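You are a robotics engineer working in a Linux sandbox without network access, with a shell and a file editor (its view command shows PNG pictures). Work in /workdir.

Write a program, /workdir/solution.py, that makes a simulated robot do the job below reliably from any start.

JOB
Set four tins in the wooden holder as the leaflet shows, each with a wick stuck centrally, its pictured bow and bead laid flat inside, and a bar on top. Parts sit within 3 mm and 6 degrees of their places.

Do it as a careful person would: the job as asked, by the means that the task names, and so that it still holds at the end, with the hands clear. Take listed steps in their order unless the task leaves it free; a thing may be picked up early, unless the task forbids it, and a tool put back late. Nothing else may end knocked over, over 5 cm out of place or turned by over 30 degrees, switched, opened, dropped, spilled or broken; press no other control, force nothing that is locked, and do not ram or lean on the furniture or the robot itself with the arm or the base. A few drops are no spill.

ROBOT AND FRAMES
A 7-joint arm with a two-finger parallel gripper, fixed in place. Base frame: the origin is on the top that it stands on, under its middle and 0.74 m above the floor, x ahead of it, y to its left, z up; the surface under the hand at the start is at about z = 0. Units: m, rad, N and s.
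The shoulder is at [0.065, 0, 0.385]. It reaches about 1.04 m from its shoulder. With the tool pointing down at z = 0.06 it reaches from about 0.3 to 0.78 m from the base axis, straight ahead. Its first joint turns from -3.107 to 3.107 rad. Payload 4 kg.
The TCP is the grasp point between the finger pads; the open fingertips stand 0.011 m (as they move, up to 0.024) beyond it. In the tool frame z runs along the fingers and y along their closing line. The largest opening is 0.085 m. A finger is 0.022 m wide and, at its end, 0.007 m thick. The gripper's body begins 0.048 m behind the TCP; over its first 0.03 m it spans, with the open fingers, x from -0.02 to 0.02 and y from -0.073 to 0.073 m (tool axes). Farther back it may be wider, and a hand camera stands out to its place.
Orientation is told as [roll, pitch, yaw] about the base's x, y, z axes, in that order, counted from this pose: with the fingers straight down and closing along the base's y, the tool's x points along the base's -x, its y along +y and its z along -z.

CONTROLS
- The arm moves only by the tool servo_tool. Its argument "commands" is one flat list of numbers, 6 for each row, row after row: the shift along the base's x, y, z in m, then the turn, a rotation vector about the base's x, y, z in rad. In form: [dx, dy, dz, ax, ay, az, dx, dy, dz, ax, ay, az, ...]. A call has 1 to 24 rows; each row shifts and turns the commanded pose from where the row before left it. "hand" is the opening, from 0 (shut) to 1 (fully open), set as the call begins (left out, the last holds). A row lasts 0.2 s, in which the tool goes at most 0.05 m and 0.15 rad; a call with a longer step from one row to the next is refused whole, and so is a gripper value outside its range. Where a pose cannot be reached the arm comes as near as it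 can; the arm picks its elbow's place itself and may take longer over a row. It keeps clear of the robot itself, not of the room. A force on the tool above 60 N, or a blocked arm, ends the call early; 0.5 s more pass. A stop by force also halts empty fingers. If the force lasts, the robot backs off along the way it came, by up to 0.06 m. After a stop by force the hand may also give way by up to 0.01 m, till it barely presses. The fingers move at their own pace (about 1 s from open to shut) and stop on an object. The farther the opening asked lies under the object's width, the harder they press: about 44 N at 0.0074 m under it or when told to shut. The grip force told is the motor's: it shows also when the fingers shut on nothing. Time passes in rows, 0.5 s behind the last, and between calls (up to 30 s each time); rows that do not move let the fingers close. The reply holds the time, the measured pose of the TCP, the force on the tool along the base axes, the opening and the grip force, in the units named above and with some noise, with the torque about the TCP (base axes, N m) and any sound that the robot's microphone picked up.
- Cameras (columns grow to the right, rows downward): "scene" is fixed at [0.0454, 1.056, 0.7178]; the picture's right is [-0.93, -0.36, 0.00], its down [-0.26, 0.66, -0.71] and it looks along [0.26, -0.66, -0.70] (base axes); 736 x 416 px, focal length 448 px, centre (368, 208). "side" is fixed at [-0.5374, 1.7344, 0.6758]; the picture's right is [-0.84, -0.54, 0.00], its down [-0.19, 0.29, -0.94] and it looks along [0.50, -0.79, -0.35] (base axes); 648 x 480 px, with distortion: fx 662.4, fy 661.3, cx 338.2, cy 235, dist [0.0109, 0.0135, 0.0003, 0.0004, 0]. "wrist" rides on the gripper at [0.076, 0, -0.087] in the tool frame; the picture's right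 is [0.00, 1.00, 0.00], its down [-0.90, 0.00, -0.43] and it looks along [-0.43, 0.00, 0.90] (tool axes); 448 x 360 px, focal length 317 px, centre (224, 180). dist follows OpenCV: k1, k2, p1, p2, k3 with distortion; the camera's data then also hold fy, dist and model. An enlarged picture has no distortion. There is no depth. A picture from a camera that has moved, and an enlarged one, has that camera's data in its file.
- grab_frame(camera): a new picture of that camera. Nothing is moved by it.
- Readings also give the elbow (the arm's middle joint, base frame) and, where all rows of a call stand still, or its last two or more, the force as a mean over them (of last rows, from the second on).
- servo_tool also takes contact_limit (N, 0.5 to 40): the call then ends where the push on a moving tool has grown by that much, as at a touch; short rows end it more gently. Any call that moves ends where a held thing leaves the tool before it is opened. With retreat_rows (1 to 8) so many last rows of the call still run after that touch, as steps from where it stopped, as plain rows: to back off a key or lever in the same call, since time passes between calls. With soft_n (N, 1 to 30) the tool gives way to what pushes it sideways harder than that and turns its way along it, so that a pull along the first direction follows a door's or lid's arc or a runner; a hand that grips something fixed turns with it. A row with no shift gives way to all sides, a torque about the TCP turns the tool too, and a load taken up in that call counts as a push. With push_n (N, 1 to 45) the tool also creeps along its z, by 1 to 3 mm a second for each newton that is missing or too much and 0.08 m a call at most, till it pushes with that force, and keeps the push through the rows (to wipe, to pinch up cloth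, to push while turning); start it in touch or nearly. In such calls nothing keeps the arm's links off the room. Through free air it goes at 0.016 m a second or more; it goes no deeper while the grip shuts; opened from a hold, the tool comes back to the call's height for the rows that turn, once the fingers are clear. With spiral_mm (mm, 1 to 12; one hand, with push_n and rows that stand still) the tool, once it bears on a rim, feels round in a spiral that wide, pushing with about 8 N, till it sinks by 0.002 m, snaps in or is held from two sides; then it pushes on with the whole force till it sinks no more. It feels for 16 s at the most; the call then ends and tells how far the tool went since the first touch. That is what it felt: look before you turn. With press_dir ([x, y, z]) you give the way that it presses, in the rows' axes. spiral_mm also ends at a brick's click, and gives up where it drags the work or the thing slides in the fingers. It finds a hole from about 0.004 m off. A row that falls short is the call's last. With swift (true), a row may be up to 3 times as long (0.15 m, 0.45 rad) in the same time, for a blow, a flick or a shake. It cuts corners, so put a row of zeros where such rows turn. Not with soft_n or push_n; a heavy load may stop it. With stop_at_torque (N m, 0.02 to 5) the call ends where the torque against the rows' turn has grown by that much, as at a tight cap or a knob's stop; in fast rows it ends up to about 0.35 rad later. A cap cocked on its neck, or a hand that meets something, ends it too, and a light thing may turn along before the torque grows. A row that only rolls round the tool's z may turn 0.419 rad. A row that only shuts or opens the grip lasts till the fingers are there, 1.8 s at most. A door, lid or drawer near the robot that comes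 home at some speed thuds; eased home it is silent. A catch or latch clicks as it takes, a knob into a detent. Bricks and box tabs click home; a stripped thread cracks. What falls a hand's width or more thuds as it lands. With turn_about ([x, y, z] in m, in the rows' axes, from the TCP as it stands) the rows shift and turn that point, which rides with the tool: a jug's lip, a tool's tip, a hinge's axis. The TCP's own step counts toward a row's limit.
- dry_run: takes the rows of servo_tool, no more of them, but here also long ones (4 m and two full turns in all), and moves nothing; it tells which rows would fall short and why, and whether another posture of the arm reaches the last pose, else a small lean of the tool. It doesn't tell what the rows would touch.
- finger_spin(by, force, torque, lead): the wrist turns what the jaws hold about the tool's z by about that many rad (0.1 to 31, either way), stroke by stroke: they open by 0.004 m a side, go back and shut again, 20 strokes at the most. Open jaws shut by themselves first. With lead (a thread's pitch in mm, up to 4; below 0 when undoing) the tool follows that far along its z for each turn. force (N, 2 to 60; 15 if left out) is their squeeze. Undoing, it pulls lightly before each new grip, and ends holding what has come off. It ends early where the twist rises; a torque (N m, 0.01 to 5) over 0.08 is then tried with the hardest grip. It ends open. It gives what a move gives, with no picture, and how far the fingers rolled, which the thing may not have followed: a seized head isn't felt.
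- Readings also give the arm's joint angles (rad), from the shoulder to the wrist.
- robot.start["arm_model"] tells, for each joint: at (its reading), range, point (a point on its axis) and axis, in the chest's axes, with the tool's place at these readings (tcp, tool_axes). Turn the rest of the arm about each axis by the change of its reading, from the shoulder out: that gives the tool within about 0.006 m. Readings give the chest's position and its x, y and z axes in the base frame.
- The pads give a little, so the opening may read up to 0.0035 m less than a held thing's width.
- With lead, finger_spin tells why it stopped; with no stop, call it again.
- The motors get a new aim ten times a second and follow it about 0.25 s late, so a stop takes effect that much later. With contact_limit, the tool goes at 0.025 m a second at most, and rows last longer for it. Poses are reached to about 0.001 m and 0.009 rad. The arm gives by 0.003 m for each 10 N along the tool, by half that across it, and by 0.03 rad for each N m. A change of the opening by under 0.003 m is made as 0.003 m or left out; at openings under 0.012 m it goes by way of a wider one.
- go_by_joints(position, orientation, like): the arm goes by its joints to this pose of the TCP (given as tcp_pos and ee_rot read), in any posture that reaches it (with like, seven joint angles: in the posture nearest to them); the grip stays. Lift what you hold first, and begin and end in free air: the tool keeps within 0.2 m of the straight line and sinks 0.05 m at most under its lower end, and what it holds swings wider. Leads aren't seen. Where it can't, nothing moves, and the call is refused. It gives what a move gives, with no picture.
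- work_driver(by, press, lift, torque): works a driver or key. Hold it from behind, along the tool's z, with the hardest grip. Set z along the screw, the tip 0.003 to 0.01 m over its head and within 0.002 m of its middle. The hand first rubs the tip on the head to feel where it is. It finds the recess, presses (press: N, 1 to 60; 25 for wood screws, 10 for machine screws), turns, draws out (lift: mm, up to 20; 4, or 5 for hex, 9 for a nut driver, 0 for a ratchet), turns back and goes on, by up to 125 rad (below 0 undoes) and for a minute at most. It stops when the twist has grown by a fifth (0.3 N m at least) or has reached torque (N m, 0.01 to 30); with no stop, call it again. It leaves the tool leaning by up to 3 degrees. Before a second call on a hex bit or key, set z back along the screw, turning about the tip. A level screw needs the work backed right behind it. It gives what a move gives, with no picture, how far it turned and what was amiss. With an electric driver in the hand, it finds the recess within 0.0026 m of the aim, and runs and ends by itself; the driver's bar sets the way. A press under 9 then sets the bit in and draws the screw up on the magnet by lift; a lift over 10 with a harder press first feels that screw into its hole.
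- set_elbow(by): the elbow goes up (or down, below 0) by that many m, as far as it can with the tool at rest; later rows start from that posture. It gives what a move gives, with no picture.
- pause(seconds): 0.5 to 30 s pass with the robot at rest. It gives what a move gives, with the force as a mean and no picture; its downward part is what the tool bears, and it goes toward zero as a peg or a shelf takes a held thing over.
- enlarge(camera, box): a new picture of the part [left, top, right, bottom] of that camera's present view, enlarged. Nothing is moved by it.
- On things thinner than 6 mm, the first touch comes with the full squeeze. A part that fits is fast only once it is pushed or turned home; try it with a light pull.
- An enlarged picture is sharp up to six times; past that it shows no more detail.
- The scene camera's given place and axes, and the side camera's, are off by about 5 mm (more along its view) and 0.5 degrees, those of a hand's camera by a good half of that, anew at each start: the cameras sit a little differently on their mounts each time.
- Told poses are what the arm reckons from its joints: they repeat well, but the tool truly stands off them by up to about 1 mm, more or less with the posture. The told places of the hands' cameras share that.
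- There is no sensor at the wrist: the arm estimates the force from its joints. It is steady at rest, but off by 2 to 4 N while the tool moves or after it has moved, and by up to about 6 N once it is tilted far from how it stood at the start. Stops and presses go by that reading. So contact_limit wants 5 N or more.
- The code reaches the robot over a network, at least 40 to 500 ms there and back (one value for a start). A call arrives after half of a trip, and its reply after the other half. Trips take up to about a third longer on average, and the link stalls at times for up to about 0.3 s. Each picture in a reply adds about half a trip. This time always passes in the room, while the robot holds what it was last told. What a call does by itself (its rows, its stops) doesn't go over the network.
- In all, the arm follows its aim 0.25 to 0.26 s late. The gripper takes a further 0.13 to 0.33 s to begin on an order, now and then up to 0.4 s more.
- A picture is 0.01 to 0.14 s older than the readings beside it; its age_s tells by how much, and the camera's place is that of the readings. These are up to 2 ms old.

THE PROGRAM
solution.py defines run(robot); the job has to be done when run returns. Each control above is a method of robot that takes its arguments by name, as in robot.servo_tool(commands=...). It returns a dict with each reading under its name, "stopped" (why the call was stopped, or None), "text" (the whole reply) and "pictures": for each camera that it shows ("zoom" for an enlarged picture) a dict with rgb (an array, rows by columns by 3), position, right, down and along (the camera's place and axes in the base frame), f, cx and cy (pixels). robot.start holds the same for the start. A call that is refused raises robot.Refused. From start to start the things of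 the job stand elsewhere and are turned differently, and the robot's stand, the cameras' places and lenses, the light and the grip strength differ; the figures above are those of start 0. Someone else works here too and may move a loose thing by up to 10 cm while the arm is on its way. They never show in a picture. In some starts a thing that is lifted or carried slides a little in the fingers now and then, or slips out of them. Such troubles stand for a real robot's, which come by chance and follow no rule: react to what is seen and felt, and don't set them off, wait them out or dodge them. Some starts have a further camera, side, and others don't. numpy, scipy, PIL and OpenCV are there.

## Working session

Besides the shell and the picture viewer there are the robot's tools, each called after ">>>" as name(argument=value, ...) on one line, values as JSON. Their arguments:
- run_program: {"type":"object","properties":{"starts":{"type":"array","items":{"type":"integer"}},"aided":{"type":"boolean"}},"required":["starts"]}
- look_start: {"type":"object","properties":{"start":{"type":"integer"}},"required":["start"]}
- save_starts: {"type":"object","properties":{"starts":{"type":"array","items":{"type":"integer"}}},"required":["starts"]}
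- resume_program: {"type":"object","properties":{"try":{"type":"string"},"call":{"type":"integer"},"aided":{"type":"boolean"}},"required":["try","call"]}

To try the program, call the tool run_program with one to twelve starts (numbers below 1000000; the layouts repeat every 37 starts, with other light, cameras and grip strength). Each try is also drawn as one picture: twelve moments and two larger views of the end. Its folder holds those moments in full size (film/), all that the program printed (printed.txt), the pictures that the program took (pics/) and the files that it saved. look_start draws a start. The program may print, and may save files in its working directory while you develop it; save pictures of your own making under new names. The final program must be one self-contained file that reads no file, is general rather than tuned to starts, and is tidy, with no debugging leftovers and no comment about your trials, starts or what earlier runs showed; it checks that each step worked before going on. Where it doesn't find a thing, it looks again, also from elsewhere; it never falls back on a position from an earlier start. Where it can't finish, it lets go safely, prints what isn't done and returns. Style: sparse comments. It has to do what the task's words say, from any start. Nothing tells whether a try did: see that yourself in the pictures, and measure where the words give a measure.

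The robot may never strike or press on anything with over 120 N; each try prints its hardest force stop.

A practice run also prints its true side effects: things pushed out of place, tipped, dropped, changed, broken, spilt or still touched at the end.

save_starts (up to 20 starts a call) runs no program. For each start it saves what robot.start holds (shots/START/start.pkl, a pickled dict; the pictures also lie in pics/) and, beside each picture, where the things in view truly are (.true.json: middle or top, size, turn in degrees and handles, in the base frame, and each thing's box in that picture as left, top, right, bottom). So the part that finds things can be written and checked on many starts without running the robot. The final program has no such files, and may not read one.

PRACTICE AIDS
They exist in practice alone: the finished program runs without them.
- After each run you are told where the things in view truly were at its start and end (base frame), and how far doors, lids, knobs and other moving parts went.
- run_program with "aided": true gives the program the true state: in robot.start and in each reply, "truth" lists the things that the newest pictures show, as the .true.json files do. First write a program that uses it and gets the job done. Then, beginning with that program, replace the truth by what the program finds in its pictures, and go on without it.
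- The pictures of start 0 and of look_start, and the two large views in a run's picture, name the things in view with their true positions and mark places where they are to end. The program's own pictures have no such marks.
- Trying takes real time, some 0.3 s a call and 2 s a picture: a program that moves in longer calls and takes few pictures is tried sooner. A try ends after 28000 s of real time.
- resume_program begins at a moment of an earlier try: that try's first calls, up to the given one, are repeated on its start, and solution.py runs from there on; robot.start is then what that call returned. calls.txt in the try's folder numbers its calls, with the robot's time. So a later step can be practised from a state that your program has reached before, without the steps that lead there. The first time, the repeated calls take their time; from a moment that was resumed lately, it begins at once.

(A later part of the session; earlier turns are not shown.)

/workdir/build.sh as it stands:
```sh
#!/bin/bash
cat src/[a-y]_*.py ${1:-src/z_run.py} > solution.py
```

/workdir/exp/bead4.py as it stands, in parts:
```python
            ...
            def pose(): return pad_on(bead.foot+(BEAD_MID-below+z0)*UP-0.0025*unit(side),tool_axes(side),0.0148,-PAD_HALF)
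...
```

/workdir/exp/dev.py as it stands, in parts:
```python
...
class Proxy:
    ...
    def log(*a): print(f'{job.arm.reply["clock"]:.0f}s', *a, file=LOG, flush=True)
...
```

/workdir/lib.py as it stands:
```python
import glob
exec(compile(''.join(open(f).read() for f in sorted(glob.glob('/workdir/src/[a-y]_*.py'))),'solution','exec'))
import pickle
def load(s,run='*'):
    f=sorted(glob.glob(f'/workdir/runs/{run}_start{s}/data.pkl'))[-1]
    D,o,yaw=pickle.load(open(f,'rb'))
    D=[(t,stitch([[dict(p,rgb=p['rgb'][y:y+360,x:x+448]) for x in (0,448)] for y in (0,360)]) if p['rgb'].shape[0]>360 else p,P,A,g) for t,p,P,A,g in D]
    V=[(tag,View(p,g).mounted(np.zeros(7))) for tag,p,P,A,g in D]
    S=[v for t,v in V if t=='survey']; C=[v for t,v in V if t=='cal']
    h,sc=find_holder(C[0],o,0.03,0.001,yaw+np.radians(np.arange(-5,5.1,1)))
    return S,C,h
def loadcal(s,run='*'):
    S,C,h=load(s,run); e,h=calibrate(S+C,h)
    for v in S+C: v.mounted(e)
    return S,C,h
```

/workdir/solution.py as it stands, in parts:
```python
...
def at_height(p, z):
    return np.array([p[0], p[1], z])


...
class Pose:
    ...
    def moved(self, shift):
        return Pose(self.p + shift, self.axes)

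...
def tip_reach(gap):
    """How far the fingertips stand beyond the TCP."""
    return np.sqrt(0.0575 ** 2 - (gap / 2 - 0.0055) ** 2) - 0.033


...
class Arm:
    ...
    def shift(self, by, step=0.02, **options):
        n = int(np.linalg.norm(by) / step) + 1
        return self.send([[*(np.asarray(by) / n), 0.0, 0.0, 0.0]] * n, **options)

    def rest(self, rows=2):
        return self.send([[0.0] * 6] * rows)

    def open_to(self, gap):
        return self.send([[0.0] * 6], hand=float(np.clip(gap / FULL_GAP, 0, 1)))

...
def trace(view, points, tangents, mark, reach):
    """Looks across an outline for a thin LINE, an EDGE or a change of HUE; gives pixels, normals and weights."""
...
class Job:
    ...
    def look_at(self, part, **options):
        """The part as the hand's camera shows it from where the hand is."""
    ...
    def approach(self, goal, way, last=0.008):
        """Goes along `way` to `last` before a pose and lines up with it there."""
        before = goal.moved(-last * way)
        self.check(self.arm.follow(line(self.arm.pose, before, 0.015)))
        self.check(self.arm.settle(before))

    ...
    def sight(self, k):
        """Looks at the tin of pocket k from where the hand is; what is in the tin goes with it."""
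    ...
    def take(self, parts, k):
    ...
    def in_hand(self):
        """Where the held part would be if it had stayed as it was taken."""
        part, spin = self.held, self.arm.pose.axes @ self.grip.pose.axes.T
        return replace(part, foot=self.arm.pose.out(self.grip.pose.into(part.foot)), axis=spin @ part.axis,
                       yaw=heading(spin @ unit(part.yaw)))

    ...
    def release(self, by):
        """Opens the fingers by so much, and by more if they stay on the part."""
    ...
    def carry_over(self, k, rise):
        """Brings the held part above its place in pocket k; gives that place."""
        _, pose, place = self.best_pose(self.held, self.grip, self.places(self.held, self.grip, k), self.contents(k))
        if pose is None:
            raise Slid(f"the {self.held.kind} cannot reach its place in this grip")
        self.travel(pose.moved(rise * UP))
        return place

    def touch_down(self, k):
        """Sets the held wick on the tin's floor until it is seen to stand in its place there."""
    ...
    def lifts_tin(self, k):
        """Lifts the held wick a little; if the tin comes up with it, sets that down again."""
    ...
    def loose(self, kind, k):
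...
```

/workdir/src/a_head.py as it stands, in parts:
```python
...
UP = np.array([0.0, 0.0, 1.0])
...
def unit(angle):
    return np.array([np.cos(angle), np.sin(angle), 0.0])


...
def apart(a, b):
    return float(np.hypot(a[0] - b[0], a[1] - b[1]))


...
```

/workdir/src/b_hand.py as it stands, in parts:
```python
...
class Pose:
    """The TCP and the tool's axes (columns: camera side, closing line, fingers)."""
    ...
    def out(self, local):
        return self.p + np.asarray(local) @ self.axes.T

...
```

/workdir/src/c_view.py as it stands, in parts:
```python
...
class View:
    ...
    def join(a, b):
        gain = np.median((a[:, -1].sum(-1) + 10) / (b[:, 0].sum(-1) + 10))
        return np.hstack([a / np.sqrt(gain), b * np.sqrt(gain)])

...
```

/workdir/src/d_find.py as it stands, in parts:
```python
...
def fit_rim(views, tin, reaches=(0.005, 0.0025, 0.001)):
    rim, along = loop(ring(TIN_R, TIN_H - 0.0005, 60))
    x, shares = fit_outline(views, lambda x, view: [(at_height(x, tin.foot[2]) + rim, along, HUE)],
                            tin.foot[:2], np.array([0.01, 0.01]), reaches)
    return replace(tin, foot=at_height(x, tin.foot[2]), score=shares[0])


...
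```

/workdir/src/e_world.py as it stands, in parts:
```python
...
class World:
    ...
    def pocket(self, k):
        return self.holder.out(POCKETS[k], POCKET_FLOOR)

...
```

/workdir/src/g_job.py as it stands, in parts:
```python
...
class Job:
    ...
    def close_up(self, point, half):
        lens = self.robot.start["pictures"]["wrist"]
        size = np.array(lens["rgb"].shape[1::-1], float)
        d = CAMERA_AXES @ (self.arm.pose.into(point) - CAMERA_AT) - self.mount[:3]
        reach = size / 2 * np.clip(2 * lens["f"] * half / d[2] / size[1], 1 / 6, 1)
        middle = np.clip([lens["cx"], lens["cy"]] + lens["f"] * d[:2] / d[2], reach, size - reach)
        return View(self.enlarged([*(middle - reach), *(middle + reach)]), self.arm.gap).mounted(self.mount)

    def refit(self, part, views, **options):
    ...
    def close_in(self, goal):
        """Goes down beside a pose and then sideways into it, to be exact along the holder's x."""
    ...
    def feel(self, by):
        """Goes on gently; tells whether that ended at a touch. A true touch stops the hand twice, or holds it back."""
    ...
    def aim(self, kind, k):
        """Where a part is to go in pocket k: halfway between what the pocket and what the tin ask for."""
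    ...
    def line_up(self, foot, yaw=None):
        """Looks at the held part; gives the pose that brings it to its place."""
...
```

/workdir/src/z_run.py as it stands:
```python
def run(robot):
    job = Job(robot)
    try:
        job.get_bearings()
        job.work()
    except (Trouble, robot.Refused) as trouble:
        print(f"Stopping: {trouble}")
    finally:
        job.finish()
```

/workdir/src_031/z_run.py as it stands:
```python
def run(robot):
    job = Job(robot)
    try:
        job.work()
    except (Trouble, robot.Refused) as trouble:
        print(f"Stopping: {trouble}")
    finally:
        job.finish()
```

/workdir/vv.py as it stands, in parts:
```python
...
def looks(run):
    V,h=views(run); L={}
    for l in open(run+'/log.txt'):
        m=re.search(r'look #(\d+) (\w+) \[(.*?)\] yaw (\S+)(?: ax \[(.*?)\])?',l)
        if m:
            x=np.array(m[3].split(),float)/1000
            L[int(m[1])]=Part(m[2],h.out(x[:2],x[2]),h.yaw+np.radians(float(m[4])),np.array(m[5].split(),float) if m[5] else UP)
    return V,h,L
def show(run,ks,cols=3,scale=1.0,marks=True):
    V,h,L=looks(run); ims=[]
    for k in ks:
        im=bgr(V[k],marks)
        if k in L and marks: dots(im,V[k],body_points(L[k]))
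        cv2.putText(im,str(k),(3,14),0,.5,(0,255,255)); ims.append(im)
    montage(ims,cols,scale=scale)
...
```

```bash
cd /workdir; cat an6.py; python - <<E
import re,glob,numpy as np
np.set_printoptions(suppress=True,precision=2,linewidth=200)
R=[]
for f in sorted(glob.glob('runs/0[78]*/log.txt')):
    tin=wick=None;z=None
    for l in open(f):
        m=re.search(r'look #\d+ (tin|wick) \[(.*?)\] yaw \S+(?: ax \[(.*?)\])?',l)
        if m:
            x=np.array(m[2].split(),float)
            if m[1]=='tin': tin=x
            else:
                wick=x; ax=np.array(m[3].split(),float); t=re.search(r'tilt (\d+)',l); tilt=int(t[1]) if t else -1
        m=re.search(r'lifts (True|False)',l)
        if m and tin is not None and wick is not None:
            R.append((m[1]=='True',*(wick-tin)[:2],np.hypot(*(wick-tin)[:2]),tilt,f))
A=np.array([r[:5] for r in R],float)
print(len(A),A[:,0].mean())
for lo,hi in((0,.7),(.7,1.2),(1.2,1.6),(1.6,1.9),(1.9,2.1),(2.1,2.3),(2.3,2.6),(2.6,9)):
    k=(A[:,3]>=lo)&(A[:,3]<hi); print(lo,hi,k.sum(),A[k,0].mean().round(2) if k.any() else '')
for t in(-1,0,1,2,3):
    k=A[:,4]==t; print('tilt',t,k.sum(),A[k,0].mean().round(2) if k.any() else '')
import collections
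C=collections.defaultdict(str)
for r in R: C[r[5].split('/')[1]]+='T' if r[0] else '.'
print(dict(C))
E
```

```text
import re,glob,sys,numpy as np
for d in sorted(sum([glob.glob(f'runs/{r}_*') for r in sys.argv[1:]],[])):
    T=[l for l in open(d+'/trace.txt')]; lifts=[(int(l.split('s')[0]),'True' in l) for l in open(d+'/log.txt') if 'lifts' in l]
    out=[]
    for i,l in enumerate(T):
        if re.match(r'\d+ \d+s servo 12 \[0. 0. 0. 0. 0. 0.\]',l):
            def get(l):
                z=float(re.search(r'-> \[(.*?)\]',l)[1].split()[2]); F=np.array(re.search(r'F \[(.*?)\]',l)[1].split(),float); return z,F
            t=int(l.split()[1][:-1]); ok=next((o for tt,o in lifts if tt>=t),None)
            z0,F0=get(T[i-2]); z1,F1=get(T[i-1]); z2,F2=get(l); z3,F3=get(T[i+1])
            out.append(f"{'Y' if ok else 'n'} dz{z1-z0:.1f},{z2-z0:.1f} F{F0[2]-F3[2]:.0f},{F1[2]-F3[2]:.0f},{F2[2]-F3[2]:.0f}")
    print(d[5:],' | '.join(out))
154 0.7337662337662337
0 0.7 0 
0.7 1.2 2 1.0
1.2 1.6 23 0.96
1.6 1.9 34 0.68
1.9 2.1 42 0.74
2.1 2.3 34 0.62
2.3 2.6 17 0.82
2.6 9 2 0.0
tilt -1 80 0.74
tilt 0 40 0.92
tilt 1 32 0.5
tilt 2 1 0.0
tilt 3 1 1.0
{'070_start10': 'T.T.TT', '070_start2': 'TTTT', '070_start3': 'TT..TT', '070_start5': 'TTTT', '070_start6': 'TTTT', '070_start8': 'TTTT', '071_start0': 'TTTT', '071_start1': 'TTTT', '071_start11': 'TTTT', '071_start4': 'TTTT', '077_start12': 'TTT...T', '077_start13': 'TT.TT', '077_start14': 'TTTT', '077_start15': 'TTT.T', '077_start16': 'TTTT', '077_start17': '.TTTT', '082_start13': 'TTT...T', '082_start14': 'TTTT', '082_start16': 'TTTT', '082_start17': 'TTTT', '082_start18': '..TTT', '082_start19': '.TT....TT', '087_start18': 'T', '088_start1': '.....TT........TT', '088_start14': '.T.T.TT', '088_start16': 'TT..TT', '088_start19': '.TTTT..T',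 '088_start2': 'TTTT', '088_start4': 'TTTT'}
```

```bash
cd /workdir; grep -n 'look #.* tin\|INSPECT' runs/088_start2/log.txt | head -14 | cut -c1-120; python - <<E
from vv import *
show('runs/088_start2',[0,1,3,4,5,7],cols=3,marks=False)
E
```

```text
38:213s   look #0 tin [-253.07  113.76    0.  ] yaw 45.0 sc 1.00 d [-0.97  0.07] 0.0 TRUE [-252.46  113.56   13.  ] yaw 
42:228s   look #1 tin [-45.84  43.46  25.6 ] yaw 14.8 sc 1.00 d [0.39 0.47] 0.0 TRUE [-46.04  42.71  39.  ] yaw -179 til
44:241s INSPECT #3 0 | tin [-0.29 -0.14] 0.0 m0.11 s1.00 t0
46:248s   look #4 tin [-179.18  -86.76    0.  ] yaw 45.0 sc 1.00 d [-0.73  0.58] 0.0 TRUE [-178.35  -86.6    13.  ] yaw 
49:265s   look #5 tin [46.18 44.   26.  ] yaw 29.8 sc 1.00 d [0.52 0.99] 0.0 TRUE [45.89 42.65 39.  ] yaw 165 tilt 0
52:280s INSPECT #7 1 | tin [-0.28 -0.52] 0.0 m0.20 s1.00 t0
54:287s   look #8 tin [-194.37   20.53    0.  ] yaw 45.0 sc 1.00 d [-0.48  0.35] 0.0 TRUE [-193.84   20.89   13.  ] yaw 
57:301s   look #9 tin [ 46.65 -42.93  25.7 ] yaw -0.0 sc 1.00 d [0.25 0.18] 0.0 TRUE [ 46.54 -42.91  39.  ] yaw -40 tilt
59:316s INSPECT #11 2 | tin [-0.49  0.09] 0.0 m0.17 s1.00 t0
61:323s   look #12 tin [135.38  85.96   0.  ] yaw 45.0 sc 1.00 d [-0.42  0.58] 0.0 TRUE [135.72  85.72  13.  ] yaw -0 ti
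64:336s   look #13 tin [-46.29 -42.66  26.3 ] yaw 60.3 sc 1.00 d [0.07 0.41] 0.0 TRUE [-46.09 -43.55  39.  ] yaw 15 tilt
69:357s INSPECT #15 3 | tin [-0.3  -0.44] 0.0 m0.18 s1.00 t0
74:381s   look #17 tin [-46.54  43.66   6.  ] yaw 45.0 sc 1.00 d [-0.25  0.81] 0.0 TRUE [-46.04  42.71  19.  ] yaw -179 
82:410s   look #19 tin [-46.46  43.78   6.  ] yaw 45.0 sc 1.00 d [0.08 0.11] 0.0 TRUE [-46.04  42.71  19.  ] yaw -179 ti
```

View /workdir/pics/m.png

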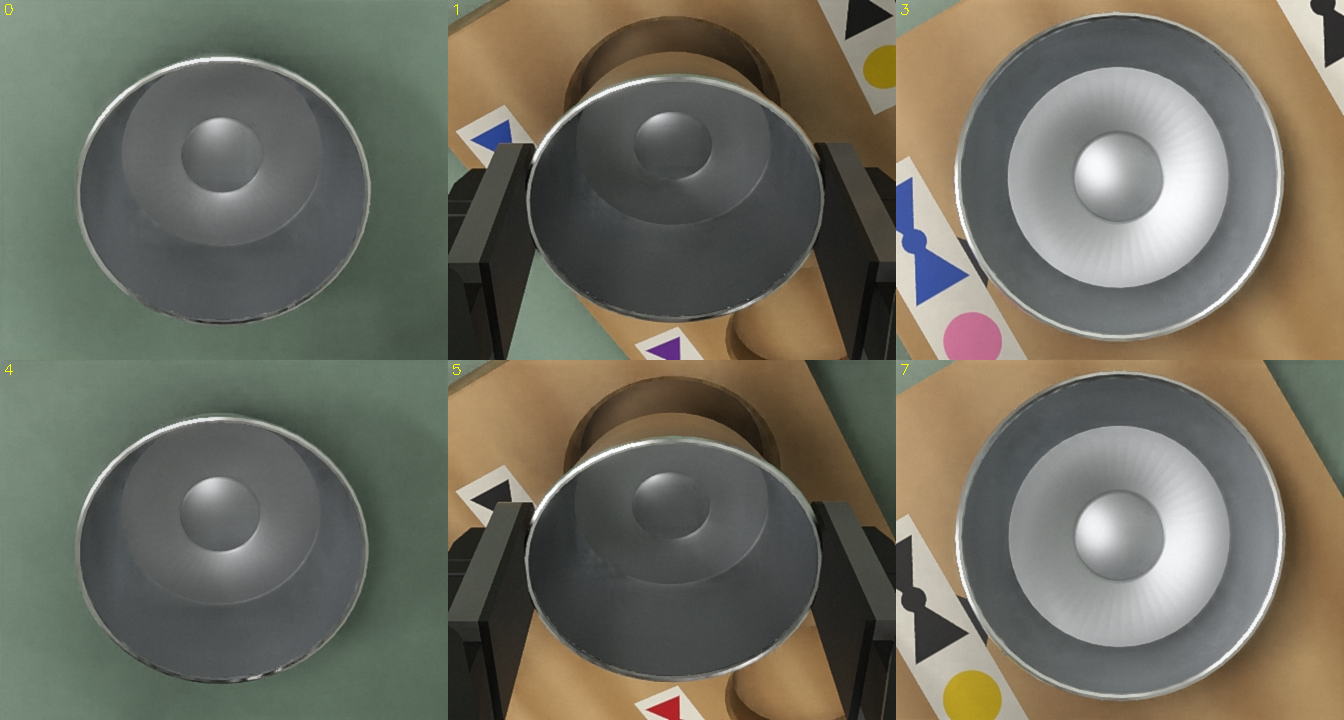

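```bash
cd /workdir; python - <<E
import re,glob,numpy as np
np.set_printoptions(suppress=True,precision=2,linewidth=200)
for f in sorted(glob.glob('runs/088_start1*/log.txt')+glob.glob('runs/082_start1[389]/log.txt')):
    tin=wick=None;z=None; out=[]
    for l in open(f):
        m=re.search(r'look #(\d+) (tin|wick) \[(.*?)\] yaw \S+(?: ax \[(.*?)\])?',l)
        if m:
            x=np.array(m[3].split(),float)
            if m[2]=='tin': tin=x
            else:
                wick=x; ax=np.array(m[4].split(),float); t=re.search(r'tilt (\d+)',l); tilt=int(t[1]) if t else -1; n=m[1]
        m=re.search(r'feel .* True z (\S+)',l)
        if m: z=m[1]
        if 'took' in l: out.append('\n   took')
        m=re.search(r'lifts (True|False)',l)
        if m and tin is not None and wick is not None:
            out.append(f"{m[1][0]}#{n} {(wick-tin)[0]:.1f},{(wick-tin)[1]:.1f} t{tilt} z{z};")
    print(f,re.sub(r'(\n   took ?)+','\n   ',' '.join(out)))
E
```

```text
runs/082_start13/log.txt 
   T#20 -2.2,0.1 t0 z64.1; 
   T#28 -2.0,-0.4 t0 z64.0; 
   T#38 -2.5,0.1 t0 z60.4; 
   F#52 -2.1,-0.7 t-1 z64.1; F#59 -1.9,0.4 t-1 z63.8; F#64 -2.3,0.0 t-1 z63.8; T#77 -1.3,0.3 t-1 z62.9; 
   
runs/082_start18/log.txt 
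   F#23 -2.3,0.6 t-1 z63.8; F#30 -2.3,0.1 t-1 z63.7; T#39 -2.1,0.7 t-1 z63.8; 
   T#49 -2.3,0.8 t1 z63.3; 
   T#65 -2.1,-0.6 t0 z64.8;
runs/082_start19/log.txt 
   F#24 -2.2,-0.5 t2 z65.1; T#31 -2.0,0.4 t3 z65.1; 
   T#39 -1.9,0.2 t0 z64.5; 
   F#56 -2.0,-0.0 t1 z64.5; F#63 -2.1,0.1 t1 z64.4; F#72 -2.1,-0.1 t1 z64.1; F#77 -1.9,0.3 t1 z63.9; 
   T#85 -2.1,0.4 t0 z64.1; 
   T#102 -2.0,0.3 t-1 z64.1; 
   
runs/088_start1/log.txt 
   F#20 -2.3,0.1 t-1 z63.5; F#31 -2.2,0.2 t-1 z63.0; F#36 -2.1,0.6 t-1 z63.1; F#45 -2.4,0.1 t-1 z62.6; 
   F#57 -2.3,-0.2 t-1 z63.8; T#62 -1.9,0.4 t-1 z63.7; 
   T#70 -2.0,0.3 t0 z64.1; 
   F#86 -2.1,-0.3 t1 z64.5; F#93 -2.2,0.6 t1 z64.3; F#98 -1.8,0.7 t1 z64.4; F#107 -2.2,0.0 t1 z64.3; 
   F#121 -1.8,-0.8 t1 z64.0; F#128 -2.0,-0.2 t1 z63.9; F#137 -1.6,-1.1 t1 z63.6; F#144 -1.9,-0.1 t1 z63.6; 
   T#154 -1.9,0.3 t0 z63.5; 
   T#178 -1.9,0.1 t0 z63.9; 
   
runs/088_start14/log.txt 
   F#20 -1.8,0.5 t1 z64.8; T#29 -1.8,-0.1 t1 z64.6; 
   F#47 -2.1,0.2 t-1 z64.9; T#54 -1.8,0.4 t-1 z64.7; 
   F#75 -2.5,-1.7 t0 z64.8; T#84 -2.3,0.3 t0 z64.3; 
   T#94 -2.0,-0.0 t0 z67.3; 
   
runs/088_start16/log.txt 
   T#28 -2.2,0.2 t1 z64.0; 
   T#38 -2.1,0.1 t1 z63.7; 
   F#50 -1.6,-0.4 t0 z63.3; F#63 -1.8,0.8 t1 z62.4; T#72 -2.0,0.1 t0 z62.0; 
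   T#91 -2.5,-0.4 t-1 z63.0; 
   
runs/088_start19/log.txt 
   F#20 -1.8,0.3 t0 z64.3; T#27 -2.1,0.2 t1 z64.3; 
   T#37 -2.2,-0.7 t1 z64.5; 
   T#47 -2.3,-0.4 t1 z64.4; 
   T#58 -1.7,0.4 t-1 z64.1; 
   F#365 -1.9,-0.4 t-1 z63.7; F#370 -1.7,-0.1 t-1 z63.6; T#377 -2.2,0.7 t-1 z63.6; 
   
```

```bash
cd /workdir; python - <<E
from vv import *
for run,ks in(('runs/088_start19',(58,27,20,37)),('runs/088_start14',(29,20,54))):
    V,h,L=looks(run)
    for k in ks:
        tin=L[k-1]; v=V[k+1]; out=[]
        for by in (0.011,0.008,0.005,0.0):
            s=fit_rim([v],replace(tin,foot=tin.foot+by*UP),(0.002,0.001)); out.append((round(s.score,2),round(apart(s.foot,tin.foot)*1000,1)))
        print(run,k,out)
E
cat res.sh; cat exp/wk.py; cat exp/cont.py; ls runs/088_start1/*.pkl | grep wick
```

```text
runs/088_start19 58 [(np.float64(0.98), 0.2), (np.float64(0.96), 0.9), (np.float64(1.0), 2.0), (np.float64(0.65), 0.6)]
runs/088_start19 27 [(np.float64(0.97), 1.5), (np.float64(0.99), 0.4), (np.float64(1.0), 0.7), (np.float64(0.71), 0.4)]
runs/088_start19 20 [(np.float64(0.74), 2.4), (np.float64(0.84), 1.6), (np.float64(0.92), 1.5), (np.float64(0.99), 0.2)]
runs/088_start19 37 [(np.float64(0.92), 1.5), (np.float64(0.97), 1.1), (np.float64(0.94), 1.1), (np.float64(0.69), 0.7)]
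runs/088_start14 29 [(np.float64(0.99), 1.1), (np.float64(1.0), 0.1), (np.float64(0.92), 1.3), (np.float64(0.62), 0.9)]
runs/088_start14 20 [(np.float64(0.65), 2.0), (np.float64(0.78), 1.8), (np.float64(0.95), 1.9), (np.float64(0.98), 0.1)]
runs/088_start14 54 [(np.float64(0.96), 1.3), (np.float64(1.0), 0.2), (np.float64(0.95), 1.1), (np.float64(0.58), 0.6)]
#!/bin/bash
# res.sh RUN "STARTS" KINDk EXPFILE
./build.sh exp/dev.py; cat $4 >> solution.py; echo 'STATES={}' >> solution.py
for s in $2; do f=$(ls runs/$1_start$s/state_$3_*.pkl | sort -t_ -k4 -n | head -1); n=${f##*_}; n=${n%.pkl}; echo $f
python - >> solution.py <<P
import zlib,base64,re
t=[l for l in open('runs/$1_start$s/trace.txt') if int(l.split()[0])<=$n][-1].split()[1][:-1]
print('STATES[%s]='%t,base64.b64encode(zlib.compress(open('$f','rb').read())))
P
done; ls -la solution.py
def experiment(job,log):
    job.world.palette.holder=job.holder
    for _ in range(5):
        if job.done['wick'][3]: break
        job.step('wick',3)
def experiment(job,log):
    job.work()
runs/088_start1/state_wick0_231.pkl
runs/088_start1/state_wick0_371.pkl
runs/088_start1/state_wick1_444.pkl
runs/088_start1/state_wick2_479.pkl
runs/088_start1/state_wick2_499.pkl
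runs/088_start1/state_wick2_610.pkl
runs/088_start1/state_wick2_755.pkl
runs/088_start1/state_wick2_925.pkl
runs/088_start1/state_wick3_1004.pkl
runs/088_start1/state_wick3_1026.pkl
runs/088_start1/state_wick3_1053.pkl
```

```bash
cd /workdir; cat > exp/bond.py <<'E'
def experiment(job,log):
    global WICK_OUT
    arm=job.arm; k=2
    job.world.palette.holder=job.holder
    job.take(job.loose('wick',k),k); job.carry_over(k,0.035); part=job.held
    def press(mm,rows=12):
        F0=arm.force.copy(); z0=arm.pose.p[2]
        arm.shift(-mm/1000*UP,0.001); arm.rest(rows); log('press',mm,'dF',arm.force-F0,'dz',round((arm.pose.p[2]-z0)*1000,2))
        s=job.look_at(job.in_hand()); 
        if mm>2: arm.shift((mm-1.5)/1000*UP,0.001)
    def shear():
        top=arm.pose; job.release(0.006); log('gap',arm.gap)
        low=top.moved((0.008+0.004+tip_reach(0.0023)-top.p[2])*UP)
        job.approach(low,-UP,0.0); arm.open_to(0.0); arm.rest(2)
        way=arm.pose.axes[:,1]*np.sign(arm.pose.axes[:,1]@(job.done['tin'][k].foot-job.foot+1e-6)); p0=arm.pose.p; F0=arm.force.copy(); out=[]
        for i in range(12):
            arm.shift(0.0005*way); arm.rest(2); out.append(f'{(arm.pose.p-p0)@way*1000:.1f}/{(arm.force-F0)@way:.0f}')
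        log('SHEAR',*out)
        arm.shift(p0-arm.pose.p-0.001*way,0.001); arm.open_to(0.008); arm.rest(2)
        job.approach(top,-UP,0.0); job.sight(k); s=job.look_at(replace(part,foot=job.foot,axis=UP.copy()))
        job.approach(top.moved(at_height(s.foot-job.foot,0)),-UP,0.0); arm.open_to(0.0); arm.rest(2)
        part.foot=at_height(s.foot,0.008); job.held=part; job.grip.pose=arm.pose
        log('after shear'); r=job.lifts_tin(k)
        if not r: arm.shift(0.01*UP)
        return r
    for off,mms in ((-0.002,(1.5,4,7)),(0.0,(1.5,4,7)),(-0.002,(7,)),(-0.002,(1.5,4,7))):
        WICK_OUT=off
        for mm in mms:
            job.foot=job.touch_down(k); press(mm)
            if job.lifts_tin(k): break
        else: continue
        if shear(): log('still stuck'); break
E
./res.sh 088 1 wick2 exp/bond.py >/dev/null; sed -i '$d' solution.py
cat > res1.sh <<'E'
#!/bin/bash
# res1.sh EXPFILE statefile...
./build.sh exp/dev.py; cat $1 >> solution.py; echo 'STATES={}' >> solution.py; shift
for f in "$@"; do n=${f##*_}; n=${n%.pkl}; d=$(dirname $f)
python - >> solution.py <<P
import zlib,base64,re
t=[l for l in open('$d/trace.txt') if int(l.split()[0])<=$n][-1].split()[1][:-1]
print('STATES[%s]='%t,base64.b64encode(zlib.compress(open('$f','rb').read())))
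P
done; ls -la solution.py
E
chmod +x res1.sh; ./res1.sh exp/bond.py runs/088_start1/state_wick2_610.pkl
```

```text
-rw-r--r-- 1 agent agent 633141 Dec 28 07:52 solution.py
```

>>> resume_program(try="088_start1", call=610, aided=true)

```text
start 1: the program ran to its end; ended at 1100 s after 80 calls; force stops 0; side effects: none; picture: runs/089_start1/film.png
truly, at the start (base frame, m): unwicked tin middle [0.375, 0.343, 0.013], turned 173.0 degrees; tabbed wick middle [0.363, 0.204, 0.004], turned -84.0 degrees; puffy black bow middle [0.251, 0.247, 0.008], turned -80.0 degrees; large yellow bead middle [0.209, 0.201, 0.011], turned -90.0 degrees; wick bar middle [-0.007, 0.548, 0.006], turned -80.0 degrees; unwicked tin middle [0.057, 0.393, 0.013], turned -152.0 degrees; tabbed wick middle [0.084, 0.318, 0.027], turned 37.0 degrees; puffy red bow middle [0.167, 0.247, 0.008], turned -105.0 degrees; large green bead middle [0.293, 0.201, 0.011], turned -90.0 degrees; wick bar middle [0.322, 0.65, 0.006], turned 147.0 degrees; unwicked tin middle [0.202, 0.683, 0.013], turned 3.0 degrees; tabbed wick middle [0.286, 0.087, 0.027], turned 178.0 degrees; puffy blue bow middle [0.293, 0.247, 0.008], turned -90.0 degrees; large pink bead middle [0.167, 0.201, 0.011], turned -90.0 degrees; wick bar middle [0.084, 0.553, 0.006], turned -61.0 degrees; unwicked tin middle [0.343, 0.558, 0.013], turned -26.0 degrees
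truly, at the end (base frame, m): unwicked tin middle [0.282, 0.443, 0.019], turned -171.0 degrees; tabbed wick middle [0.363, 0.204, 0.004], turned -84.0 degrees; puffy black bow middle [0.251, 0.247, 0.008], turned -80.0 degrees; large yellow bead middle [0.209, 0.201, 0.011], turned -90.0 degrees; wick bar middle [-0.007, 0.548, 0.006], turned -80.0 degrees; unwicked tin middle [0.19, 0.443, 0.019], turned -163.0 degrees; tabbed wick middle [0.28, 0.444, 0.035], turned 8.0 degrees; puffy red bow middle [0.167, 0.247, 0.008], turned -105.0 degrees; large green bead middle [0.293, 0.201, 0.011], turned -90.0 degrees; wick bar middle [0.322, 0.65, 0.006], turned 147.0 degrees; unwicked tin middle [0.189, 0.357, 0.019], turned 4.0 degrees; tabbed wick middle [0.056, 0.38, 0.029], turned -116.0 degrees; puffy blue bow middle [0.293, 0.247, 0.008], turned -90.0 degrees; large pink bead middle [0.167, 0.201, 0.011], turned -90.0 degrees; wick bar middle [0.084, 0.553, 0.006], turned -61.0 degrees; unwicked tin middle [0.055, 0.38, 0.013], turned -15.0 degrees
Not done: wick 3, wick 4, bow 1, bow 2, bow 3, bow 4, bead 1, bead 2, bead 3, bead 4, bar 1, bar 2, bar 3, bar 4
real 53
```

```bash
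cd /workdir; grep -vE 'glide|STOP' runs/089_start1/log.txt | tr -s ' ' | cut -c1-190
```

```text
985s PLAN 2 wick [-181.17 -20.24 0. ] yaw -0.0 ax [ 0. -0. 1.] sc 0.98 cost 0.0 direct True rights False lean [ 0. -0. 0.] twist -0.02 w 0.018
991s look #0 wick [-181.41 -19.87 0.01] yaw -0.0 ax [-0. 0. 1.] sc 0.96 d [-0.24 0.37] 0.0 TRUE [-180.06 -19.53 27. ] yaw -39 tilt 0
996s feel [ 0.08 -0.07 -25.8 ] False z 56.4 F [ 1.2 -0.4 0.2]
1002s took gap 0.0023 21.4 q [ 1.7 0.7 0.1 2.1 -0.3 0.3 0.3]
1006s look #1 tin [ 46.36 -43.09 6. ] yaw -0.0 sc 1.00 d [0.12 0.58] 0.0 TRUE [ 46.94 -43.56 19. ] yaw 64 tilt 0
1006s look #2 wick [ 44.23 -42.99 42.32] yaw -0.0 ax [-0. 0.01 1. ] sc 0.96 d [-0.37 0.72] 0.0 TRUE [ 44.94 -43.56 70. ] yaw -38 tilt 0
1018s feel [-0. -0. -9.] True z 64.2 F [1.7 0.4 0.1]
1018s look #3 tin [ 46.15 -43.01 6. ] yaw -0.0 sc 1.00 d [-0.21 0.08] 0.0 TRUE [ 46.94 -43.56 19. ] yaw 64 tilt 0
1018s look #4 wick [ 44.2 -42.79 8. ] yaw -0.0 ax [-0. 0. 1.] sc 0.88 d [-0.7 0.27] 0.0 TRUE [ 44.94 -42.56 35. ] yaw -37 tilt 0
1024s press 1.5 dF [-0.2 -0.4 2.2] dz 0.0
1024s look #5 wick [ 44.34 -42.72 8.01] yaw -0.0 ax [-0. 0. 1.] sc 0.89 d [-0.66 0.24] 0.0 TRUE [ 44.94 -42.56 35. ] yaw -37 tilt 0
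1029s lifts True
1032s gap 0.008
1065s SHEAR 0.0/-0 1.1/-0 1.1/-0 2.4/-0 2.4/-0 3.5/-0 3.5/-0 3.6/-2 3.6/-2 3.8/-3 3.8/-3 3.8/-3
1075s look #7 tin [ 44.87 -42.61 6. ] yaw -0.0 sc 1.00 d [-1.28 0.4 ] 0.0 TRUE [ 45.94 -42.56 19. ] yaw 67 tilt 0
1075s look #8 wick [ 45.65 -42.55 8. ] yaw -0.0 ax [0. 0. 1.] sc 0.30 d [1.45 0.24] 0.0 TRUE [ 46.94 -42.56 35. ] yaw -34 tilt 0
1080s after shear
1085s lifts True
1085s still stuck
1093s feel [ 0.24 0.62 -10.1 ] False z 58.2 F [1. 0.6 0.3]
1097s parked
!! Not done: wick 3, wick 4, bow 1, bow 2, bow 3, bow 4, bead 1, bead 2, bead 3, bead 4, bar 1, bar 2, bar 3, bar 4
!! real 53
```

```bash
cd /workdir; cat > exp/bond.py <<'E'
def experiment(job,log):
    global WICK_OUT
    arm=job.arm; k=2; X=unit(job.holder.yaw)
    job.world.palette.holder=job.holder
    job.take(job.loose('wick',k),k); job.carry_over(k,0.035); part=job.held; tin=job.done['tin'][k]
    job.sight(k); base=job.line_up(job.aim('wick',k)+0.002*X); out=[]
    for off in (-0.006,-0.003,0.0,0.006,0.0):
        job.close_in(base.moved(off*X+0.003*UP)); job.feel(-0.009*UP); out.append(f'{off*1000:.0f}:{arm.pose.p[2]*1000:.2f}'); arm.shift(0.004*UP)
    log('HEIGHTS',*out)
    def press(mm,rows=12):
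        F0=arm.force.copy(); z0=arm.pose.p[2]
        arm.shift(-mm/1000*UP,0.001); arm.rest(rows); log('press',mm,'dF',arm.force-F0,'dz',round((arm.pose.p[2]-z0)*1000,2))
        if mm>2: arm.shift((mm-1.5)/1000*UP,0.001)
    def shear(sign):
        top=arm.pose; job.release(0.006); job.sight(k); rel=(job.foot-tin.foot)@X*1000
        low=top.moved((0.008+0.004+tip_reach(0.0023)-top.p[2])*UP)
        job.approach(low,-UP,0.0); arm.open_to(0.0); arm.rest(2)
        way=sign*X; p0=arm.pose.p; F0=arm.force.copy(); out=[]
        def t(): return (job.refit(tin,[job.close_up(tin.middle,0.038)]).foot-job.world.pocket(k))@X*1000
        out.append(f'rel{rel:.1f} tin{t():.1f}')
        for i in range(8):
            arm.shift(0.001*way); arm.rest(2); out.append(f'{(arm.pose.p-p0)@X*1000:.1f}/{t():.1f}/{(arm.force-F0)@X:.0f}')
        log('SHEAR',*out)
        arm.shift(-0.008*way+(arm.pose.p-p0)-0.001*way,0.001); arm.open_to(0.008); arm.rest(2)
        top=Pose(at_height(arm.pose.p,top.p[2]),top.axes)
        job.approach(top,-UP,0.0); arm.open_to(0.0); arm.rest(2); job.sight(k)
        job.held=part; s=job.look_at(replace(job.in_hand(),foot=at_height(job.in_hand().foot,0.008))); job.foot=s.foot
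    WICK_OUT=-0.002
    job.foot=job.touch_down(k)
    for mm,sign in ((8,1),(1.5,-1),(8,-1),(1.5,1)):
        press(mm); r=job.lifts_tin(k)
        if not r: job.feel(-0.012*UP); continue
        shear(sign)
E
./res1.sh exp/bond.py runs/088_start1/state_wick2_610.pkl
```

```text
-rw-r--r-- 1 agent agent 633342 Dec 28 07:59 solution.py
```

>>> resume_program(try="088_start1", call=610, aided=true)

```text
start 1: the program ran to its end; ended at 1366 s after 287 calls; force stops 0; side effects: none; picture: runs/090_start1/film.png
truly, at the start (base frame, m): unwicked tin middle [0.375, 0.343, 0.013], turned 173.0 degrees; tabbed wick middle [0.363, 0.204, 0.004], turned -84.0 degrees; puffy black bow middle [0.251, 0.247, 0.008], turned -80.0 degrees; large yellow bead middle [0.209, 0.201, 0.011], turned -90.0 degrees; wick bar middle [-0.007, 0.548, 0.006], turned -80.0 degrees; unwicked tin middle [0.057, 0.393, 0.013], turned -152.0 degrees; tabbed wick middle [0.084, 0.318, 0.027], turned 37.0 degrees; puffy red bow middle [0.167, 0.247, 0.008], turned -105.0 degrees; large green bead middle [0.293, 0.201, 0.011], turned -90.0 degrees; wick bar middle [0.322, 0.65, 0.006], turned 147.0 degrees; unwicked tin middle [0.202, 0.683, 0.013], turned 3.0 degrees; tabbed wick middle [0.286, 0.087, 0.027], turned 178.0 degrees; puffy blue bow middle [0.293, 0.247, 0.008], turned -90.0 degrees; large pink bead middle [0.167, 0.201, 0.011], turned -90.0 degrees; wick bar middle [0.084, 0.553, 0.006], turned -61.0 degrees; unwicked tin middle [0.343, 0.558, 0.013], turned -26.0 degrees
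truly, at the end (base frame, m): unwicked tin middle [0.282, 0.443, 0.019], turned -171.0 degrees; tabbed wick middle [0.363, 0.204, 0.004], turned -84.0 degrees; puffy black bow middle [0.251, 0.247, 0.008], turned -80.0 degrees; large yellow bead middle [0.209, 0.201, 0.011], turned -90.0 degrees; wick bar middle [-0.007, 0.548, 0.006], turned -80.0 degrees; unwicked tin middle [0.19, 0.443, 0.019], turned -163.0 degrees; tabbed wick middle [0.28, 0.444, 0.035], turned 8.0 degrees; puffy red bow middle [0.167, 0.247, 0.008], turned -105.0 degrees; large green bead middle [0.293, 0.201, 0.011], turned -90.0 degrees; wick bar middle [0.322, 0.65, 0.006], turned 147.0 degrees; unwicked tin middle [0.189, 0.357, 0.019], turned 4.0 degrees; tabbed wick middle [0.211, 0.387, 0.019], turned -115.0 degrees; puffy blue bow middle [0.293, 0.247, 0.008], turned -90.0 degrees; large pink bead middle [0.167, 0.201, 0.011], turned -90.0 degrees; wick bar middle [0.084, 0.553, 0.006], turned -61.0 degrees; unwicked tin middle [0.282, 0.358, 0.019], turned -21.0 degrees
Not done: wick 3, wick 4, bow 1, bow 2, bow 3, bow 4, bead 1, bead 2, bead 3, bead 4, bar 1, bar 2, bar 3, bar 4
real 173
```

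```bash
cd /workdir; grep -vE 'glide|STOP' runs/090_start1/log.txt | tr -s ' ' | cut -c1-190
```

```text
985s PLAN 2 wick [-181.17 -20.24 0. ] yaw -0.0 ax [ 0. -0. 1.] sc 0.98 cost 0.0 direct True rights False lean [ 0. -0. 0.] twist -0.02 w 0.018
991s look #0 wick [-181.12 -20.25 0.01] yaw -0.0 ax [-0. 0. 1.] sc 0.97 d [ 0.05 -0.02] 0.0 TRUE [-180.06 -19.53 27. ] yaw -39 tilt 0
1000s feel [ -0.03 0.65 -25.2 ] False z 56.8 F [ 1.6 -0.5 0. ]
1007s took gap 0.0023 22.2 q [ 1.7 0.7 0.1 2.1 -0.3 0.4 0.3]
1010s look #1 tin [ 46.3 -43.41 6. ] yaw -0.0 sc 1.00 d [0.07 0.27] 0.0 TRUE [ 46.94 -43.56 19. ] yaw 64 tilt 0
1010s look #2 wick [ 43.66 -42.36 43.42] yaw -0.4 ax [0. 0. 1.] sc 0.96 d [-1.21 0.42] 0.0 TRUE [ 43.94 -42.56 71. ] yaw -39 tilt 0
1032s feel [-0. -0. -9.] True z 64.0 F [ 0.9 -0.7 0.2]
1045s feel [-0. -0. -9.] True z 64.0 F [ 1.1 -0.1 -0.9]
1068s feel [-0. -0. -9.] True z 63.7 F [ 1.6 0.4 -0.7]
1096s feel [-0. -0. -9.] True z 63.5 F [0.6 1.1 0.4]
1106s feel [-0. -0. -9.] True z 63.4 F [2.4 1.3 1. ]
1107s HEIGHTS -6:64.04 -3:64.04 0:63.74 6:63.54 0:63.44
1107s look #3 tin [ 46.89 -42.46 6. ] yaw -0.0 sc 1.00 d [0.58 0.95] 0.0 TRUE [ 47.94 -42.56 19. ] yaw 67 tilt 0
1107s look #4 wick [ 46.88 -44.33 11.32] yaw -0.5 ax [0. 0. 1.] sc 0.97 d [-0.79 -0.84] 0.0 TRUE [ 47.94 -43.56 40. ] yaw -25 tilt 1
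1120s feel [-0. -0. -9.] True z 63.3 F [ 2.1 -0.9 1.3]
1120s look #5 tin [ 46.94 -42.22 6. ] yaw -0.0 sc 1.00 d [0.06 0.24] 0.0 TRUE [ 47.94 -42.56 19. ] yaw 67 tilt 0
1120s look #6 wick [ 45.57 -41.62 8. ] yaw -0.5 ax [0. 0. 1.] sc 0.86 d [-0.5 0.27] 0.0 TRUE [ 45.94 -41.56 35. ] yaw -25 tilt 1
1134s feel [-0. -0. -9.] True z 63.4 F [ 1. -0.4 0.8]
1134s look #7 tin [ 46.96 -42.28 6. ] yaw -0.0 sc 1.00 d [ 0.01 -0.06] 0.0 TRUE [ 47.94 -42.56 19. ] yaw 67 tilt 0
1134s look #8 wick [ 45.13 -41.76 8. ] yaw -0.5 ax [0. 0. 1.] sc 0.90 d [-0.53 -0.07] 0.0 TRUE [ 45.94 -41.56 35. ] yaw -25 tilt 1
1141s press 8 dF [-1.4 -1.5 15.9] dz -0.8
1148s lifts True
1151s look #10 tin [ 47.01 -42.4 6. ] yaw -0.0 sc 1.00 d [ 0.05 -0.12] 0.0 TRUE [ 47.94 -42.56 19. ] yaw 67 tilt 0
1180s SHEAR rel-1.9 tin1.0 0.8/1.0/-0 2.1/1.0/-1 3.1/0.9/-1 4.4/1.0/-1 5.3/0.9/-1 6.3/1.2/-1 7.6/1.2/-1 8.6/1.1/-1
1190s look #20 tin [ 46.78 -42.43 6. ] yaw -0.0 sc 1.00 d [-0.23 -0.03] 0.0 TRUE [ 47.94 -42.56 19. ] yaw 67 tilt 0
1190s look #21 wick [ 52.43 -43.16 8. ] yaw -0.5 ax [-0. 0. 1.] sc 0.95 d [-1.24 -0.97] 0.0 TRUE [ 53.94 -42.56 35. ] yaw -24 tilt 0
1196s press 1.5 dF [0.4 0.4 2.5] dz -0.1
1201s lifts True
1203s look #23 tin [ 47. -42.06 6. ] yaw -0.0 sc 1.00 d [0.22 0.37] 0.0 TRUE [ 47.94 -42.56 19. ] yaw 68 tilt 0
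1233s SHEAR rel5.4 tin0.8 -1.0/0.2/0 -2.0/-0.6/1 -2.5/-0.6/1 -3.4/-0.4/1 -4.7/-0.5/1 -5.5/-0.6/1 -6.7/-0.4/1 -8.0/-0.6/1
1242s look #33 tin [ 45.32 -41.61 6. ] yaw -0.0 sc 0.99 d [-1.68 0.45] 0.0 TRUE [ 45.94 -41.56 19. ] yaw 67 tilt 0
1242s look #34 wick [ 45.96 -41.37 8. ] yaw -1.0 ax [0. 0. 1.] sc 0.95 d [-1.01 0.21] 0.0 TRUE [ 46.94 -41.56 36. ] yaw -24 tilt 0
1249s press 8 dF [-1.1 -2.1 14.7] dz -0.7
1256s lifts True
1259s look #36 tin [ 45.17 -42.22 6. ] yaw -0.0 sc 0.99 d [-0.15 -0.61] 0.0 TRUE [ 45.94 -42.56 19. ] yaw 67 tilt 0
1289s SHEAR rel0.8 tin-0.6 -0.9/-0.9/-0 -2.0/-0.8/-0 -3.0/-0.8/0 -4.1/-0.9/0 -4.9/-0.5/0 -6.5/-0.7/1 -7.3/-0.8/0 -7.3/-0.7/1
1298s look #46 tin [ 45.07 -42. 6. ] yaw -0.0 sc 1.00 d [-0.1 0.22] 0.0 TRUE [ 45.94 -41.56 19. ] yaw 68 tilt 0
1298s look #47 wick [ 39.74 -42.03 8. ] yaw -1.0 ax [0. 0. 1.] sc 0.92 d [-0.83 -0.45] 0.0 TRUE [ 40.94 -41.56 36. ] yaw -23 tilt 0
1304s press 1.5 dF [-0.3 0.3 2.5] dz -0.2
1309s lifts True
1311s look #49 tin [ 45.68 -42. 6. ] yaw -0.0 sc 1.00 d [ 0.61 -0.01] 0.0 TRUE [ 46.94 -42.56 19. ] yaw 68 tilt 0
1344s SHEAR rel-5.9 tin0.2 -0.0/0.2/-0 1.4/0.6/-0 2.6/0.8/-0 3.7/0.8/-0 4.6/0.7/-0 5.6/0.6/-0 6.8/0.7/-0 7.8/0.8/-0
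1353s look #59 tin [ 46.48 -41.77 6. ] yaw -0.0 sc 1.00 d [0.81 0.23] 0.0 TRUE [ 47.94 -41.56 19. ] yaw 68 tilt 0
1353s look #60 wick [ 47.47 -41.12 7.99] yaw -1.0 ax [-0. 0. 1.] sc 0.96 d [-1.2 0.36] 0.0 TRUE [ 48.94 -40.56 36. ] yaw -23 tilt 0
!! Not done: wick 3, wick 4, bow 1, bow 2, bow 3, bow 4, bead 1, bead 2, bead 3, bead 4, bar 1, bar 2, bar 3, bar 4
!! real 173
```

```bash
cd /workdir; cat > an7.py <<'E'
import re,glob,sys,numpy as np
np.set_printoptions(suppress=True,precision=2,linewidth=200)
R=[]
for f in sorted(sum([glob.glob(f'runs/{r}_*/log.txt') for r in sys.argv[1:]],[])):
    seen={};cnt={};out=[];last={}
    for l in open(f):
        m=re.search(r'INSPECT #\d+ (\d) \| tin \[(.*?)\].*?\| wick \[(.*?)\] \S+ \S+ s(\S+)( t\d+)?.*?\| bow \[(.*?)\] (\S+) \S+ \S+( t\d+)?',l)
        if m and 'bead' not in l:
            k=m[1]; cnt[k]=cnt.get(k,0)+1
            t,w,b=(np.array(m[i].split(),float) for i in(2,3,6)); last[k]=(w-t,b-t,m[4])
            if k not in seen: seen[k]=(t,w-t,b-t,float(m[7]),m[8]); R.append([*(b-t),float(m[7]),*(w-t)])
    print(f[5:-8],*[f"| {seen[k][2][0]:.1f},{seen[k][2][1]:.1f} {seen[k][3]:.0f}d{seen[k][4] or ''} n{cnt[k]} dw{np.linalg.norm(last[k][0]-seen[k][1]):.1f} s{last[k][2]}" for k in seen])
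R=np.array(R); print(np.median(R,0),1.48*np.median(abs(R-np.median(R,0)),0))
E
python an7.py 077 082 088
```

```text
077_start12 | 10.4,0.2 -0d t6 n4 dw0.0 s1.00 | 10.1,1.0 -0d t6 n6 dw0.1 s1.00 | 9.9,0.2 1d t6 n4 dw0.1 s1.00 | 11.0,0.4 -1d n5 dw0.1 s1.00
077_start13 | 10.1,0.2 2d t6 n140 dw0.2 s1.00 | 10.7,-0.6 -1d t5 n7 dw0.2 s1.00 | 10.7,-0.2 -0d t5 n4 dw0.1 s1.00 | 10.7,0.3 1d n16 dw0.2 s1.00
077_start14 | 15.1,4.1 -177d t135 n5 dw1.2 s1.00
077_start15 | 10.5,0.0 1d t6 n13 dw0.1 s1.00 | 10.5,0.0 -1d t5 n10 dw0.6 s0.75 | 10.3,-0.2 -0d t6 n4 dw0.2 s1.00 | 9.8,-0.1 -1d n8 dw0.3 s1.00
077_start16 | 9.8,1.2 1d t6 n17 dw0.4 s1.00 | 9.7,0.8 1d t6 n17 dw0.1 s1.00 | 11.7,0.0 0d t0 n1 dw0.0 s1.00 | 10.5,0.6 -0d n52 dw0.9 s0.66
077_start17 | 9.3,-2.2 -7d t6 n27 dw2.2 s1.00 | 10.2,-0.1 0d t6 n5 dw0.0 s1.00 | 10.1,-0.4 0d t6 n5 dw0.1 s1.00 | 10.4,-0.3 -1d n5 dw0.1 s1.00
082_start13 | 11.1,0.2 0d t0 n1 dw0.0 s1.00 | 10.8,0.3 -0d t5 n3 dw0.1 s1.00 | 11.7,0.2 1d t0 n3 dw0.1 s1.00 | 10.3,0.2 0d n10 dw0.2 s1.00
082_start14 | 10.4,0.0 -1d t5 n16 dw0.0 s1.00 | 9.3,0.2 -1d t6 n6 dw0.0 s1.00 | 10.4,-0.0 2d t5 n4 dw0.2 s1.00 | 10.5,-0.1 2d n10 dw0.7 s1.00
082_start16 | 9.6,0.6 1d t6 n5 dw0.2 s1.00 | 9.8,0.1 1d t6 n3 dw0.3 s1.00 | 10.4,0.0 0d t5 n1 dw0.0 s1.00 | 9.6,0.2 -0d n4 dw0.3 s1.00
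082_start17 | 10.2,0.3 -0d t5 n4 dw0.1 s1.00 | 10.5,0.5 2d t5 n2 dw0.0 s1.00 | 11.0,-0.6 -5d t0 n2 dw0.0 s1.00 | 10.2,-0.2 -0d n3 dw0.2 s0.99
082_start18
082_start19 | 10.9,0.1 0d t0 n1 dw0.0 s1.00 | 9.4,0.6 3d t6 n11 dw0.2 s1.00 | 10.3,-0.0 0d t5 n6 dw0.1 s1.00 | 10.5,0.1 -0d n5 dw0.1 s1.00
088_start1 | 10.6,0.1 -0d t5 n4 dw0.0 s1.00 | 11.1,0.6 1d t0 n4 dw0.1 s1.00 | 10.1,0.3 -1d t6 n6 dw0.1 s1.00 | 9.5,0.3 1d n6 dw0.1 s1.00
088_start14 | 10.2,0.4 -0d t6 n11 dw0.3 s0.76 | 9.6,-0.2 -0d t6 n4 dw0.2 s1.00 | 9.8,0.1 1d t6 n7 dw0.1 s1.00 | 10.1,-0.2 -0d n4 dw0.1 s1.00
088_start16 | 9.9,0.1 0d t6 n3 dw0.1 s1.00 | 10.6,-0.2 -0d t5 n3 dw0.0 s1.00 | 9.8,0.1 1d t6 n18 dw1.7 s1.00 | 9.8,0.0 -1d n4 dw0.3 s1.00
088_start19 | 11.0,-0.6 -2d t0 n3 dw0.3 s1.00 | 11.1,0.5 -0d t0 n3 dw0.1 s1.00 | 10.4,-0.3 -1d t5 n4 dw0.0 s1.00 | 9.8,0.7 -2d n58 dw1.5 s1.00
088_start2 | 8.5,-0.0 -2d t6 n7 dw0.0 s1.00 | 9.8,-0.0 0d t6 n6 dw0.1 s1.00 | 9.4,0.1 -0d t6 n3 dw0.0 s1.00 | 11.1,-1.7 -4d n2 dw0.0 s1.00
088_start4 | 10.0,0.2 -0d t6 n5 dw0.3 s1.00 | 9.4,0.3 -1d t6 n2 dw0.1 s0.99 | 10.0,0.3 0d t5 n2 dw0.1 s1.00
[10.25  0.11  0.   -2.1   0.15] [0.65 0.25 0.89 0.36 0.61]
```

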